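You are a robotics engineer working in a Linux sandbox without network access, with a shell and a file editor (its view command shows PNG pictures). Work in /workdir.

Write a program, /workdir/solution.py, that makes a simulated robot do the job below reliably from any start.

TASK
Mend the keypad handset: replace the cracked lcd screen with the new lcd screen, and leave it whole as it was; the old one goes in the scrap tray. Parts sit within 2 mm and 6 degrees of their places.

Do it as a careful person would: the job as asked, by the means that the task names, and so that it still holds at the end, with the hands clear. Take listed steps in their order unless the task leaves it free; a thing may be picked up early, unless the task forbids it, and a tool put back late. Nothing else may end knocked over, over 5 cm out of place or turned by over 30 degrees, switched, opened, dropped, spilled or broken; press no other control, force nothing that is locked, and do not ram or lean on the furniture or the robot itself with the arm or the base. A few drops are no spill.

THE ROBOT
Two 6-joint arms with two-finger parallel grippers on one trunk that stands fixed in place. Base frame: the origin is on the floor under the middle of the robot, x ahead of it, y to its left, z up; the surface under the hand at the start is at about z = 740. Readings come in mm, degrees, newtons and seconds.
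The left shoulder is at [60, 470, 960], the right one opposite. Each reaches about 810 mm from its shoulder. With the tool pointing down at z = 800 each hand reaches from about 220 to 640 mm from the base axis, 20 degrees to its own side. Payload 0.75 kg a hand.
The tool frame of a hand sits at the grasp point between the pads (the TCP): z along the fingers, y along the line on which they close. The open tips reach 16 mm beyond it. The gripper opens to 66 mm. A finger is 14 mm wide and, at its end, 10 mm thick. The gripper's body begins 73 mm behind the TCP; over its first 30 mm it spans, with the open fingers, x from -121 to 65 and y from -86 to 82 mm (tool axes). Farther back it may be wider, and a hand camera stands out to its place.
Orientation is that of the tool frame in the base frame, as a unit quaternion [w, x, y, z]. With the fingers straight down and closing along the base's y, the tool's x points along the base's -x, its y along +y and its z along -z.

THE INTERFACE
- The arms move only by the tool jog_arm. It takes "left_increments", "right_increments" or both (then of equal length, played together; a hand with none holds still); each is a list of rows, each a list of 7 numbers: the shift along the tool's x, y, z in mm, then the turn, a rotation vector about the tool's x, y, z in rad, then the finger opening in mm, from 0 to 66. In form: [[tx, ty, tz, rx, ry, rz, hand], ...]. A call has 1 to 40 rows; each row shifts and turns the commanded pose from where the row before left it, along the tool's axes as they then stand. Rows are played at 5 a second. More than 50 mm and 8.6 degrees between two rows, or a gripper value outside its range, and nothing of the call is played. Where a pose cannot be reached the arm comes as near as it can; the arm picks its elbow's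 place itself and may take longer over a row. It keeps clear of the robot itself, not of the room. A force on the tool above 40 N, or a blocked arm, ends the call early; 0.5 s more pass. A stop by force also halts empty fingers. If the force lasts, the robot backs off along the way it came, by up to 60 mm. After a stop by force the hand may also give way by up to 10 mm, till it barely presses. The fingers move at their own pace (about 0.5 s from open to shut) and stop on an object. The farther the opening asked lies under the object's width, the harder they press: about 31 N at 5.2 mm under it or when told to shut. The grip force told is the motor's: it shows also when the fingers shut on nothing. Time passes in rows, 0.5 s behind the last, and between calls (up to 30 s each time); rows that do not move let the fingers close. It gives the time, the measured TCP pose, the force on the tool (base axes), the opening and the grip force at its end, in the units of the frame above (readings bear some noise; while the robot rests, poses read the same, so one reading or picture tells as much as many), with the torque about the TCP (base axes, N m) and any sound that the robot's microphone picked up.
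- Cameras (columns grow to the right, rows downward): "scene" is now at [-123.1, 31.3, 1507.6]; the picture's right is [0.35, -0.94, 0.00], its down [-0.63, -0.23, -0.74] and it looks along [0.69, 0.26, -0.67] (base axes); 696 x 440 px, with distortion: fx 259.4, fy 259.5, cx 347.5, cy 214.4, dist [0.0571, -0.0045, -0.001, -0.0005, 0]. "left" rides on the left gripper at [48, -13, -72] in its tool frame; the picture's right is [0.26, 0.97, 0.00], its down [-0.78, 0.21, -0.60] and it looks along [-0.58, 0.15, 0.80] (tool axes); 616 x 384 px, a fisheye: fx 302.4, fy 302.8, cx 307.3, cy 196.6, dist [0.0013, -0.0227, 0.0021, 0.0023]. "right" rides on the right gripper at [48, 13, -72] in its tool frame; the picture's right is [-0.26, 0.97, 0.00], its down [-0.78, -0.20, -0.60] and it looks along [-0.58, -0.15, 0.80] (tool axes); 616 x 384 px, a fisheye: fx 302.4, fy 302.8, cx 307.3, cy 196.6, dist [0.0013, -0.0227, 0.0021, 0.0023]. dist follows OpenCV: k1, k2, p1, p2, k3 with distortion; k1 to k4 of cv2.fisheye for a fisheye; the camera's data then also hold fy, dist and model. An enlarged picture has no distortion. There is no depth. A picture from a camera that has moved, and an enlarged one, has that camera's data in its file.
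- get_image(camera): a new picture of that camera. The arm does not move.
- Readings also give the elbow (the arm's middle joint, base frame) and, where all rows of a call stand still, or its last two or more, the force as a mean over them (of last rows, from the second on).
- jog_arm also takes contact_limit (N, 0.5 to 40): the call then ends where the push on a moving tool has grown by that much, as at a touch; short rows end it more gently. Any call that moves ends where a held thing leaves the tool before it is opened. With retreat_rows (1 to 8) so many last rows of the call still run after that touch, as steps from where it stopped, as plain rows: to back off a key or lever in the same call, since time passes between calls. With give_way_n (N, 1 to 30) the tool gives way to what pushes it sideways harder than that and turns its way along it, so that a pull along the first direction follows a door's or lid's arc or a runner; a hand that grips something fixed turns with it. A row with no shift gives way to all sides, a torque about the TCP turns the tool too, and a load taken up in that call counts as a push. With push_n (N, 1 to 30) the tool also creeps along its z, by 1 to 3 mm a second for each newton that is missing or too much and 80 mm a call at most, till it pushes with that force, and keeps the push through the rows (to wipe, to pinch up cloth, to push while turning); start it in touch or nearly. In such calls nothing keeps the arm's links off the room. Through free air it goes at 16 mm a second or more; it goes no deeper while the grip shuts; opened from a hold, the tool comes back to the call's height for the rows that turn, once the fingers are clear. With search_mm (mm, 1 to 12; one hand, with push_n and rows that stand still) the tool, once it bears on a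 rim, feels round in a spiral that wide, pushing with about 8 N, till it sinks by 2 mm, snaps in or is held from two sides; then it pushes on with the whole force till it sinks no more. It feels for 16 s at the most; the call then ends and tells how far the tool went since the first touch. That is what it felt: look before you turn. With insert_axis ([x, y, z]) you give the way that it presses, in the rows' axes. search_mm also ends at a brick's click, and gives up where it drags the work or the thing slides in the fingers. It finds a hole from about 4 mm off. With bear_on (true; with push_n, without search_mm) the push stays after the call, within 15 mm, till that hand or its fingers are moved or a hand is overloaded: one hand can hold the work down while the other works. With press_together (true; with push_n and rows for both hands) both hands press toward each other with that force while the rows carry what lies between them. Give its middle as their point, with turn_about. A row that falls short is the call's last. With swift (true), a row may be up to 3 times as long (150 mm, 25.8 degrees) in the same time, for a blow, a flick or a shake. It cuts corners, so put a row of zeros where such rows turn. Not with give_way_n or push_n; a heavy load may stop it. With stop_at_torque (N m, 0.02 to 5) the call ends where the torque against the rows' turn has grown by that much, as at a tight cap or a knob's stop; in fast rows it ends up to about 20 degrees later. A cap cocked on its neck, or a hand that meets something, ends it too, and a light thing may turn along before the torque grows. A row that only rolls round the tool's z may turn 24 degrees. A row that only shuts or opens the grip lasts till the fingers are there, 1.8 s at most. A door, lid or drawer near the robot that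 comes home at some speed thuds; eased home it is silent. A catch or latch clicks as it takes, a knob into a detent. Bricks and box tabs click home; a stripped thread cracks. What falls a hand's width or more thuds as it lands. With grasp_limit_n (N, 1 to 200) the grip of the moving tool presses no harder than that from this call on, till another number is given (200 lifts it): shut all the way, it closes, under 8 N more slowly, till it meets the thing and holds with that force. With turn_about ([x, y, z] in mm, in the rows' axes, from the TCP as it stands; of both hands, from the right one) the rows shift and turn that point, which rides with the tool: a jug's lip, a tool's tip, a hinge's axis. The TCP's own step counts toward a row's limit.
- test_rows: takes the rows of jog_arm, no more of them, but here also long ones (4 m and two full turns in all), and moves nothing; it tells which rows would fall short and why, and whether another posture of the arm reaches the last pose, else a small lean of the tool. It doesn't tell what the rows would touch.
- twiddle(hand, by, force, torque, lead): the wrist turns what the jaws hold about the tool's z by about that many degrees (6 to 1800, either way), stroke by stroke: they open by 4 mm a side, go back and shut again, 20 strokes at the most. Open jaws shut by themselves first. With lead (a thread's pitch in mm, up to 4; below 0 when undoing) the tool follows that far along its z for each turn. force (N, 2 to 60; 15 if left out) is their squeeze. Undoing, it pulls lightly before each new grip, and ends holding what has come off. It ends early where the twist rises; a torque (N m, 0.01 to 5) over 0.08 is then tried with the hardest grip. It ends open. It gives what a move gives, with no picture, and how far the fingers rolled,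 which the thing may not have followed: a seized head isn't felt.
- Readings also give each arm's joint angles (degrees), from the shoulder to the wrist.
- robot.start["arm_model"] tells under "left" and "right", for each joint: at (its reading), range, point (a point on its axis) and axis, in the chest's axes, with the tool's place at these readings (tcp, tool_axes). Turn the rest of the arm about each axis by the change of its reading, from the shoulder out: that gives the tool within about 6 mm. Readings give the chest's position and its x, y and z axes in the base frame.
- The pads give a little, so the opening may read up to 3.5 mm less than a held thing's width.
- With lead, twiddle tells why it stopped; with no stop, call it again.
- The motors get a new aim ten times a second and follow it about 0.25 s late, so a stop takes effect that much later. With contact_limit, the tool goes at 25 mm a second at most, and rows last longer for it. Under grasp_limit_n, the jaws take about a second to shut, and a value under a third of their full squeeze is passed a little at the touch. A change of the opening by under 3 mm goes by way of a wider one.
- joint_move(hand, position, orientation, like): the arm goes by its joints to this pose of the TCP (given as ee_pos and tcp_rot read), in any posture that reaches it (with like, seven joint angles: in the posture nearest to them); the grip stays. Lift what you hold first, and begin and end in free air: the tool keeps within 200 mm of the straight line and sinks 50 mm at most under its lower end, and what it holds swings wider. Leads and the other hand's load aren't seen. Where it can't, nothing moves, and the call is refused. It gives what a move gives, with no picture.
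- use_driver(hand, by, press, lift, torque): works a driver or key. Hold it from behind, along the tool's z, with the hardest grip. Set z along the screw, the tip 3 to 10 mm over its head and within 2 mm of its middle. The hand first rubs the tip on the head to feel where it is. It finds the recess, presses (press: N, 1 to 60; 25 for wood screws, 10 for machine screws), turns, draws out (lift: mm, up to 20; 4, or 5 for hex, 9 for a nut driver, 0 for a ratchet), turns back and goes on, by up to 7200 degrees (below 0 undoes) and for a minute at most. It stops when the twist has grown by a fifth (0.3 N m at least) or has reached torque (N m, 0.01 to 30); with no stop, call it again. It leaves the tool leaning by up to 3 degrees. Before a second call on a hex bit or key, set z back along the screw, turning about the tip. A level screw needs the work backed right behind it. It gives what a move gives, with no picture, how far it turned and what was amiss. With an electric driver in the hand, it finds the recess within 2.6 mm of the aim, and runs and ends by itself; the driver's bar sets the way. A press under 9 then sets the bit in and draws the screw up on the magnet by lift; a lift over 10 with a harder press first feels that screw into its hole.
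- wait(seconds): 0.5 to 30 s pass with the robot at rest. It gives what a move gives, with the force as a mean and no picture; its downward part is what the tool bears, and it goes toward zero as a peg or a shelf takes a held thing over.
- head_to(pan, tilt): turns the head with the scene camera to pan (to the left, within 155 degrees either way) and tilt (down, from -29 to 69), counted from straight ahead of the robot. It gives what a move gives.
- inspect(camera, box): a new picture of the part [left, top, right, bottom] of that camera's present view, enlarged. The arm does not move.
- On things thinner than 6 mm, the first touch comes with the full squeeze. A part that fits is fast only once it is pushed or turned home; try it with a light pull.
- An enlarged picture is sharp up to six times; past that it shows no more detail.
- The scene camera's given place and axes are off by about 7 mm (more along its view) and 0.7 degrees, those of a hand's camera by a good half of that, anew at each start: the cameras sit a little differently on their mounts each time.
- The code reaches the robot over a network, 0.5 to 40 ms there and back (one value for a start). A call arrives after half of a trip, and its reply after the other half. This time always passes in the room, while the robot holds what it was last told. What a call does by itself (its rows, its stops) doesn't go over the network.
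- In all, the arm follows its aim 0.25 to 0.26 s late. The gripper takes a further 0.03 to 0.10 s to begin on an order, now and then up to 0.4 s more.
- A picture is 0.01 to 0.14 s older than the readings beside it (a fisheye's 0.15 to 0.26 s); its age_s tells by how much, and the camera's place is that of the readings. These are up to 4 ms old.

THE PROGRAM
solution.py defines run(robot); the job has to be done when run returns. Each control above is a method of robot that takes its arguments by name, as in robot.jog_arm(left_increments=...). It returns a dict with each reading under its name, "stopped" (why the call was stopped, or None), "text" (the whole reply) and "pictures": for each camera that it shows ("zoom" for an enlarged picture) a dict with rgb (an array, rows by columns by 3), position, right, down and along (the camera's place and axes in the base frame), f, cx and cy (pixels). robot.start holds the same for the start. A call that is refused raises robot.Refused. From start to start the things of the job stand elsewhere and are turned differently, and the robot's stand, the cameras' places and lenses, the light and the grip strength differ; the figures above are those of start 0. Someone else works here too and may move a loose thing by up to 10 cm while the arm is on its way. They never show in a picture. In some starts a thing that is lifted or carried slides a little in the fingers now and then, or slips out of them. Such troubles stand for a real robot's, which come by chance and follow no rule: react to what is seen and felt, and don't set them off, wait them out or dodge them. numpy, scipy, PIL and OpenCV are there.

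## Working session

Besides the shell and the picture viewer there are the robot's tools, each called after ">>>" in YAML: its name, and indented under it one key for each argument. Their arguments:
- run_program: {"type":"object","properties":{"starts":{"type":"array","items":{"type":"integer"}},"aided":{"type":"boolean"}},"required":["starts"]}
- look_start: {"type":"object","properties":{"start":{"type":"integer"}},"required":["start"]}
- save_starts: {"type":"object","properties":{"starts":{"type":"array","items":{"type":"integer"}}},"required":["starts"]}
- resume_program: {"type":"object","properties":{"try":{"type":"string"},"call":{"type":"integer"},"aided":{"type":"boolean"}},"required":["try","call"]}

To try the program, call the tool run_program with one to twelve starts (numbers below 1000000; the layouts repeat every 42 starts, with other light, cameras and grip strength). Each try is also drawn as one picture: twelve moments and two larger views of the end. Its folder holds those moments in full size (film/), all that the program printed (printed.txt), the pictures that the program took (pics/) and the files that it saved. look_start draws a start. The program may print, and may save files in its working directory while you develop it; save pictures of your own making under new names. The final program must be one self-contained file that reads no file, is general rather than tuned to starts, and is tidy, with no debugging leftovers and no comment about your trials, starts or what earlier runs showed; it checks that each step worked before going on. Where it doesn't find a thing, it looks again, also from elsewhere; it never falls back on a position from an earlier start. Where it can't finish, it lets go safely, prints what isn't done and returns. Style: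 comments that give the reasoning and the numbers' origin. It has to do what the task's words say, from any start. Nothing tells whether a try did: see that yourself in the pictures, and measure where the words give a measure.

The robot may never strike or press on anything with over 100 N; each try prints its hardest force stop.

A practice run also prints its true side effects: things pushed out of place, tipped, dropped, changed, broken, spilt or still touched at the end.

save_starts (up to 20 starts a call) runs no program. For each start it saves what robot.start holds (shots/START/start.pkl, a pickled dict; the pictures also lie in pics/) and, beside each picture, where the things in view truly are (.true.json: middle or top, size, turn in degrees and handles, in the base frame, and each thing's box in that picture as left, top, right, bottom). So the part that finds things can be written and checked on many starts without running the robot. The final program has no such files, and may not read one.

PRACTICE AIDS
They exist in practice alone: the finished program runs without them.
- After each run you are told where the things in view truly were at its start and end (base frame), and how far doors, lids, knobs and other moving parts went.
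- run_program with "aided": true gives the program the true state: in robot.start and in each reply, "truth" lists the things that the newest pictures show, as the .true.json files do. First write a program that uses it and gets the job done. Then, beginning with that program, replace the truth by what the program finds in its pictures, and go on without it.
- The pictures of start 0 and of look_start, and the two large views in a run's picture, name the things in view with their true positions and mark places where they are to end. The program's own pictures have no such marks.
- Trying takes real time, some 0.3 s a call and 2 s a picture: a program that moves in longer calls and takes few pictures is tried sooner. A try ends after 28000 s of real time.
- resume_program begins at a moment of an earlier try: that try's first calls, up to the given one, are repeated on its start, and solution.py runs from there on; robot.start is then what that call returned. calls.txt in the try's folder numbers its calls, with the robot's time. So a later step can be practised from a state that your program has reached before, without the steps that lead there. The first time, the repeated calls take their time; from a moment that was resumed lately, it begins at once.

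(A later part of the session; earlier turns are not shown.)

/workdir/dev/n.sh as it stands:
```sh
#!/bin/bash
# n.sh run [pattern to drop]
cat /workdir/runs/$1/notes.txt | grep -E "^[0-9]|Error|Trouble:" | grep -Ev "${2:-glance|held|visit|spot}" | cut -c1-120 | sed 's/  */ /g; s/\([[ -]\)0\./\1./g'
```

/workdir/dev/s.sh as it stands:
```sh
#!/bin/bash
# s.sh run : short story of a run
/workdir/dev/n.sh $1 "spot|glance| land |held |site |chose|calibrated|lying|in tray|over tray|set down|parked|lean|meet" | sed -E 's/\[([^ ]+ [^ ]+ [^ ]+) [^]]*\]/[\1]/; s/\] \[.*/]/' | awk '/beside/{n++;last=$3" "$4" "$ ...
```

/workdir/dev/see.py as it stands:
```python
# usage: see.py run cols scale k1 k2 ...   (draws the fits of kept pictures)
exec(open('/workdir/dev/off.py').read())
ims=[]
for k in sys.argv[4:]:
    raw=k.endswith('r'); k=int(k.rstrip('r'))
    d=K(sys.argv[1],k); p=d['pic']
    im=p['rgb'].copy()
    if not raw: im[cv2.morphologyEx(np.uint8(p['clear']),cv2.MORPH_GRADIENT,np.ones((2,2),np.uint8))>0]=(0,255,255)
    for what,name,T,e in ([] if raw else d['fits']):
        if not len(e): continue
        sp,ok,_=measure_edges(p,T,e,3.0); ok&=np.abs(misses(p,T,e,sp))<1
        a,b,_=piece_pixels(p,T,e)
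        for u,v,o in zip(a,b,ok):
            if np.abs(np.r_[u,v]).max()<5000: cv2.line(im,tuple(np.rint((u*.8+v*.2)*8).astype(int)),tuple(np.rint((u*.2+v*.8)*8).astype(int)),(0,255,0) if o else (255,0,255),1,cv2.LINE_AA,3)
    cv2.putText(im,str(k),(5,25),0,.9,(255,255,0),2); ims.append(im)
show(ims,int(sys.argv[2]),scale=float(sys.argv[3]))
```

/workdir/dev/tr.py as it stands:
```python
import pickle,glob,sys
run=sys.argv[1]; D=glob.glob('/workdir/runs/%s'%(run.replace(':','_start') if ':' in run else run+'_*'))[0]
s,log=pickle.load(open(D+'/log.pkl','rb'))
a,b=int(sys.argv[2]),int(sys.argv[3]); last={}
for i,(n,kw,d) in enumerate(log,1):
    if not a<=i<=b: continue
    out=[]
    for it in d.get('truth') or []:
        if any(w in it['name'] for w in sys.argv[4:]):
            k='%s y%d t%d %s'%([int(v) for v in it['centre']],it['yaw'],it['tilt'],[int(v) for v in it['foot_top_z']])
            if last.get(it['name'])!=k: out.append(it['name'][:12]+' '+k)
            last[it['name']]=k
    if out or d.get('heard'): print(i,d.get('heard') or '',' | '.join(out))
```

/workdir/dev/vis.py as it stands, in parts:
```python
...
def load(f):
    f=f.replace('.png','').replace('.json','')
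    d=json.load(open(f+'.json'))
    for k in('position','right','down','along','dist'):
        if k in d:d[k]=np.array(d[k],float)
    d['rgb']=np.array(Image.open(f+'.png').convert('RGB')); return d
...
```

>>> run_program:
  starts: [0,1,15,4,17,18,19]
  aided: true

```text
start 0: the program ran to its end; ended at 490 s after 274 calls; force stops 0; side effects: none; picture: runs/035_start0/film.png
truly, at the start (base frame, mm): new lcd screen middle [358.0, -122.0, 755.0], turned -104.0 degrees; keypad middle [387.0, 0.0, 774.0], turned -90.0 degrees; phone front middle [415.0, 0.0, 772.0], turned -90.0 degrees; cracked lcd screen middle [439.0, 0.0, 772.0], turned -90.0 degrees; scrap top [416.0, 205.0, 744.0], turned -59.0 degrees; spare screen board middle [394.0, -160.0, 750.0], turned -104.0 degrees; scrap tray middle [416.0, 205.0, 751.0], turned -59.0 degrees; phone holder middle [415.0, 0.0, 753.0], turned -90.0 degrees; keypad phone leaflet middle [668.0, 77.0, 873.0], turned -74.0 degrees; replacement screen middle [355.0, -483.0, 754.0], turned -90.0 degrees
truly, at the end (base frame, mm): new lcd screen middle [439.0, 0.0, 772.0], turned -90.0 degrees; keypad phone middle [415.0, 0.0, 767.0], turned -90.0 degrees; keypad middle [387.0, 0.0, 774.0], turned -90.0 degrees; screen bezel middle [439.0, 0.0, 773.0], turned -90.0 degrees; phone front middle [415.0, 0.0, 772.0], turned -90.0 degrees; cracked lcd screen middle [417.0, 203.0, 746.0], turned -126.0 degrees; scrap top [416.0, 205.0, 744.0], turned -59.0 degrees; replacement screen middle [355.0, -483.0, 754.0], turned -90.0 degrees; scrap tray middle [416.0, 205.0, 751.0], turned -59.0 degrees; spare screen board middle [394.0, -160.0, 750.0], turned -104.0 degrees; purple phone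 middle [355.0, -575.0, 757.0], turned -90.0 degrees; pressure plate middle [515.0, -483.0, 757.0], turned -90.0 degrees; phone board middle [435.0, -575.0, 746.0], turned -90.0 degrees; folded blue t-shirt middle [455.0, 596.0, 769.0], turned -89.0 degrees; folded blue t-shirt middle [461.0, 588.0, 749.0], turned -91.0 degrees; foam pad middle [515.0, -575.0, 755.0], turned -90.0 degrees
calls 274 downs 6 stirs 14 lands 20 ['205   TROUBLE the bezel is not fast in its seat']

start 1: the program ran to its end; ended at 355 s after 194 calls; force stops 0; side effects: none; picture: runs/035_start1/film.png
truly, at the start (base frame, mm): new lcd screen middle [429.0, -179.0, 755.0], turned -99.0 degrees; keypad middle [437.0, -50.0, 774.0], turned -90.0 degrees; phone front middle [465.0, -50.0, 772.0], turned -90.0 degrees; cracked lcd screen middle [489.0, -50.0, 772.0], turned -90.0 degrees; scrap top [496.0, 109.0, 744.0], turned -61.0 degrees; spare screen board middle [468.0, -214.0, 750.0], turned -99.0 degrees; phone holder middle [465.0, -50.0, 753.0], turned -90.0 degrees; scrap tray middle [496.0, 109.0, 751.0], turned -61.0 degrees; replacement screen middle [405.0, -533.0, 754.0], turned -90.0 degrees
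truly, at the end (base frame, mm): new lcd screen middle [489.0, -50.0, 772.0], turned -90.0 degrees; keypad phone middle [465.0, -50.0, 767.0], turned -90.0 degrees; keypad middle [437.0, -50.0, 774.0], turned -90.0 degrees; screen bezel middle [489.0, -50.0, 773.0], turned -90.0 degrees; phone front middle [465.0, -50.0, 772.0], turned -90.0 degrees; cracked lcd screen middle [491.0, 104.0, 746.0], turned -34.0 degrees; scrap top [493.0, 107.0, 744.0], turned -61.0 degrees; spare screen board middle [468.0, -214.0, 750.0], turned -99.0 degrees; replacement screen middle [405.0, -533.0, 754.0], turned -90.0 degrees; folded blue t-shirt middle [505.0, 546.0, 769.0], turned -89.0 degrees; folded blue t-shirt middle [511.0, 538.0, 749.0], turned -91.0 degrees; scrap tray middle [493.0, 107.0, 751.0], turned -61.0 degrees; purple phone middle [405.0, -625.0, 757.0], turned -90.0 degrees; phone holder middle [465.0, -50.0, 753.0], turned -90.0 degrees; pressure plate middle [565.0, -533.0, 757.0], turned -90.0 degrees; phone board middle [485.0, -625.0, 746.0], turned -90.0 degrees
calls 194 downs 3 stirs 4 lands 19 []

start 15: the program ran to its end; ended at 539 s after 307 calls; force stops 0; side effects: none; picture: runs/035_start15/film.png
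truly, at the start (base frame, mm): new lcd screen middle [311.0, -229.0, 755.0], turned -92.0 degrees; keypad phone middle [365.0, -50.0, 767.0], turned -90.0 degrees; keypad middle [337.0, -50.0, 774.0], turned -90.0 degrees; screen bezel middle [389.0, -50.0, 773.0], turned -90.0 degrees; phone front middle [365.0, -50.0, 772.0], turned -90.0 degrees; cracked lcd screen middle [389.0, -50.0, 772.0], turned -90.0 degrees; scrap top [356.0, 127.0, 744.0], turned -119.0 degrees; scrap tray middle [356.0, 127.0, 751.0], turned -119.0 degrees; spare screen board middle [355.0, -259.0, 750.0], turned -92.0 degrees; phone holder middle [365.0, -50.0, 753.0], turned -90.0 degrees; pressure plate middle [465.0, -533.0, 757.0], turned -90.0 degrees; replacement screen middle [305.0, -533.0, 754.0], turned -90.0 degrees; keypad phone leaflet middle [729.0, -103.0, 873.0], turned -101.0 degrees; phone board middle [385.0, -625.0, 746.0], turned -90.0 degrees; foam pad middle [465.0, -625.0, 755.0], turned -90.0 degrees; purple phone middle [305.0, -625.0, 757.0], turned -90.0 degrees
truly, at the end (base frame, mm): new lcd screen middle [389.0, -50.0, 772.0], turned -90.0 degrees; keypad phone middle [365.0, -50.0, 767.0], turned -90.0 degrees; keypad middle [337.0, -50.0, 774.0], turned -90.0 degrees; screen bezel middle [389.0, -50.0, 773.0], turned -90.0 degrees; phone front middle [365.0, -50.0, 772.0], turned -90.0 degrees; cracked lcd screen middle [350.0, 124.0, 746.0], turned -24.0 degrees; scrap top [355.0, 127.0, 744.0], turned -119.0 degrees; spare screen board middle [355.0, -259.0, 750.0], turned -92.0 degrees; folded blue t-shirt middle [405.0, 546.0, 769.0], turned -89.0 degrees; replacement screen middle [305.0, -533.0, 754.0], turned -90.0 degrees; scrap tray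 middle [355.0, 127.0, 751.0], turned -119.0 degrees; folded blue t-shirt middle [411.0, 538.0, 749.0], turned -91.0 degrees; pressure plate middle [465.0, -533.0, 757.0], turned -90.0 degrees; phone holder middle [365.0, -50.0, 753.0], turned -90.0 degrees; purple phone middle [305.0, -625.0, 757.0], turned -90.0 degrees; phone board middle [385.0, -625.0, 746.0], turned -90.0 degrees
calls 307 downs 5 stirs 5 lands 24 ['158   TROUBLE the bezel is not fast in its seat', '219   TROUBLE the bezel has come loose under the front']

start 4: the program ran to its end; ended at 577 s after 359 calls; force stops 0; side effects: none; picture: runs/035_start4/film.png
truly, at the start (base frame, mm): new lcd screen middle [346.0, -142.0, 755.0], turned -118.0 degrees; keypad phone middle [365.0, 0.0, 767.0], turned -90.0 degrees; keypad middle [337.0, 0.0, 774.0], turned -90.0 degrees; phone front middle [365.0, 0.0, 772.0], turned -90.0 degrees; cracked lcd screen middle [389.0, 0.0, 772.0], turned -90.0 degrees; scrap top [390.0, 197.0, 744.0], turned -117.0 degrees; spare screen board middle [372.0, -187.0, 750.0], turned -118.0 degrees; scrap tray middle [390.0, 197.0, 751.0], turned -117.0 degrees; phone holder middle [365.0, 0.0, 753.0], turned -90.0 degrees; replacement screen middle [305.0, -483.0, 754.0], turned -90.0 degrees; pressure plate middle [465.0, -483.0, 757.0], turned -90.0 degrees; keypad phone leaflet middle [701.0, 13.0, 873.0], turned -108.0 degrees
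truly, at the end (base frame, mm): new lcd screen middle [389.0, 0.0, 772.0], turned -90.0 degrees; keypad phone middle [365.0, 0.0, 767.0], turned -90.0 degrees; keypad middle [337.0, 0.0, 774.0], turned -90.0 degrees; screen bezel middle [389.0, 0.0, 773.0], turned -90.0 degrees; phone front middle [365.0, 0.0, 772.0], turned -90.0 degrees; cracked lcd screen middle [390.0, 196.0, 746.0], turned -134.0 degrees; scrap top [390.0, 197.0, 744.0], turned -117.0 degrees; replacement screen middle [305.0, -483.0, 754.0], turned -90.0 degrees; spare screen board middle [372.0, -187.0, 750.0], turned -118.0 degrees; scrap tray middle [390.0, 197.0, 751.0], turned -117.0 degrees; pressure plate middle [465.0, -483.0, 757.0], turned -90.0 degrees; purple phone middle [305.0, -575.0, 757.0], turned -90.0 degrees; folded blue t-shirt middle [405.0, 596.0, 769.0], turned -89.0 degrees; phone board middle [385.0, -575.0, 746.0], turned -90.0 degrees; folded blue t-shirt middle [411.0, 588.0, 749.0], turned -91.0 degrees; foam pad middle [465.0, -575.0, 755.0], turned -90.0 degrees
calls 359 downs 8 stirs 13 lands 33 []

start 17: the program ran to its end; ended at 357 s after 201 calls; force stops 0; side effects: none; picture: runs/035_start17/film.png
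truly, at the start (base frame, mm): new lcd screen middle [439.0, -264.0, 755.0], turned -115.0 degrees; keypad middle [487.0, -150.0, 774.0], turned -90.0 degrees; phone front middle [515.0, -150.0, 772.0], turned -90.0 degrees; cracked lcd screen middle [539.0, -150.0, 772.0], turned -90.0 degrees; scrap top [478.0, 20.0, 744.0], turned -77.0 degrees; scrap tray middle [478.0, 20.0, 751.0], turned -77.0 degrees; phone holder middle [515.0, -150.0, 753.0], turned -90.0 degrees; spare screen board middle [467.0, -308.0, 750.0], turned -115.0 degrees
truly, at the end (base frame, mm): new lcd screen middle [539.0, -150.0, 772.0], turned -90.0 degrees; keypad middle [487.0, -150.0, 774.0], turned -90.0 degrees; screen bezel middle [539.0, -150.0, 773.0], turned -90.0 degrees; phone front middle [515.0, -150.0, 772.0], turned -90.0 degrees; cracked lcd screen middle [474.0, 18.0, 746.0], turned -41.0 degrees; scrap top [478.0, 20.0, 744.0], turned -77.0 degrees; spare screen board middle [467.0, -308.0, 750.0], turned -115.0 degrees; folded blue t-shirt middle [555.0, 446.0, 769.0], turned -89.0 degrees; folded blue t-shirt middle [561.0, 438.0, 749.0], turned -91.0 degrees; phone holder middle [515.0, -150.0, 753.0], turned -90.0 degrees; replacement screen middle [455.0, -633.0, 754.0], turned -90.0 degrees; scrap tray middle [478.0, 20.0, 751.0], turned -77.0 degrees
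calls 201 downs 3 stirs 2 lands 16 []

start 18: the program ran to its end; ended at 361 s after 202 calls; force stops 0; side effects: none; picture: runs/035_start18/film.png
truly, at the start (base frame, mm): new lcd screen middle [354.0, -257.0, 755.0], turned -94.0 degrees; keypad phone middle [415.0, -150.0, 767.0], turned -90.0 degrees; keypad middle [387.0, -150.0, 774.0], turned -90.0 degrees; phone front middle [415.0, -150.0, 772.0], turned -90.0 degrees; cracked lcd screen middle [439.0, -150.0, 772.0], turned -90.0 degrees; scrap top [382.0, 11.0, 744.0], turned -125.0 degrees; scrap tray middle [382.0, 11.0, 751.0], turned -125.0 degrees; spare screen board middle [396.0, -287.0, 750.0], turned -94.0 degrees; phone holder middle [415.0, -150.0, 753.0], turned -90.0 degrees; keypad phone leaflet middle [682.0, -212.0, 873.0], turned -74.0 degrees; replacement screen middle [355.0, -633.0, 754.0], turned -90.0 degrees; pressure plate middle [515.0, -633.0, 757.0], turned -90.0 degrees
truly, at the end (base frame, mm): new lcd screen middle [439.0, -150.0, 772.0], turned -90.0 degrees; keypad phone middle [415.0, -150.0, 767.0], turned -90.0 degrees; keypad middle [387.0, -150.0, 774.0], turned -90.0 degrees; screen bezel middle [439.0, -150.0, 773.0], turned -90.0 degrees; phone front middle [415.0, -150.0, 772.0], turned -90.0 degrees; cracked lcd screen middle [384.0, 7.0, 746.0], turned -37.0 degrees; scrap top [384.0, 10.0, 744.0], turned -125.0 degrees; spare screen board middle [396.0, -287.0, 750.0], turned -94.0 degrees; folded blue t-shirt middle [455.0, 446.0, 769.0], turned -89.0 degrees; folded blue t-shirt middle [461.0, 438.0, 749.0], turned -91.0 degrees; phone holder middle [415.0, -150.0, 753.0], turned -90.0 degrees; replacement screen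 middle [355.0, -633.0, 754.0], turned -90.0 degrees; scrap tray middle [384.0, 10.0, 751.0], turned -125.0 degrees; keypad phone leaflet middle [682.0, -212.0, 873.0], turned -74.0 degrees; pressure plate middle [515.0, -633.0, 757.0], turned -90.0 degrees
calls 202 downs 3 stirs 3 lands 19 []

start 19: the program ran to its end; ended at 2406 s after 1761 calls; force stops 0; side effects: none; picture: runs/035_start19/film.png
truly, at the start (base frame, mm): new lcd screen middle [351.0, -235.0, 755.0], turned -118.0 degrees; keypad phone middle [415.0, -100.0, 767.0], turned -90.0 degrees; keypad middle [387.0, -100.0, 774.0], turned -90.0 degrees; phone front middle [415.0, -100.0, 772.0], turned -90.0 degrees; cracked lcd screen middle [439.0, -100.0, 772.0], turned -90.0 degrees; scrap top [396.0, 41.0, 744.0], turned -118.0 degrees; scrap tray middle [396.0, 41.0, 751.0], turned -118.0 degrees; phone holder middle [415.0, -100.0, 753.0], turned -90.0 degrees; spare screen board middle [376.0, -281.0, 750.0], turned -118.0 degrees; keypad phone leaflet middle [711.0, -136.0, 873.0], turned -95.0 degrees
truly, at the end (base frame, mm): new lcd screen middle [439.0, -100.0, 772.0], turned -90.0 degrees; keypad phone middle [415.0, -100.0, 767.0], turned -90.0 degrees; keypad middle [387.0, -100.0, 774.0], turned -90.0 degrees; screen bezel middle [439.0, -100.0, 773.0], turned -90.0 degrees; phone front middle [415.0, -100.0, 772.0], turned -90.0 degrees; cracked lcd screen middle [396.0, 40.0, 746.0], turned -31.0 degrees; scrap top [396.0, 41.0, 744.0], turned -118.0 degrees; spare screen board middle [377.0, -281.0, 750.0], turned -119.0 degrees; folded blue t-shirt middle [455.0, 496.0, 769.0], turned -89.0 degrees; folded blue t-shirt middle [461.0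, 488.0, 749.0], turned -91.0 degrees; replacement screen middle [355.0, -583.0, 754.0], turned -90.0 degrees; phone holder middle [415.0, -100.0, 753.0], turned -90.0 degrees; scrap tray middle [396.0, 41.0, 751.0], turned -118.0 degrees; pressure plate middle [515.0, -583.0, 757.0], turned -90.0 degrees; purple phone middle [355.0, -675.0, 757.0], turned -90.0 degrees; phone board middle [435.0, -675.0, 746.0], turned -90.0 degrees
calls 1761 downs 62 stirs 134 lands 90 ['302   TROUBLE the new screen does not go into its seat', '503   TROUBLE the new screen does not go into its seat', '729   TROUBLE the new screen does not go into its seat', '934   TROUBLE the new screen does not go into its seat', '1148   TROUBLE the new screen does not go into its seat', '1379   TROUBLE the new screen does not go into its seat', '1590   TROUBLE the new screen does not go into its seat']
```

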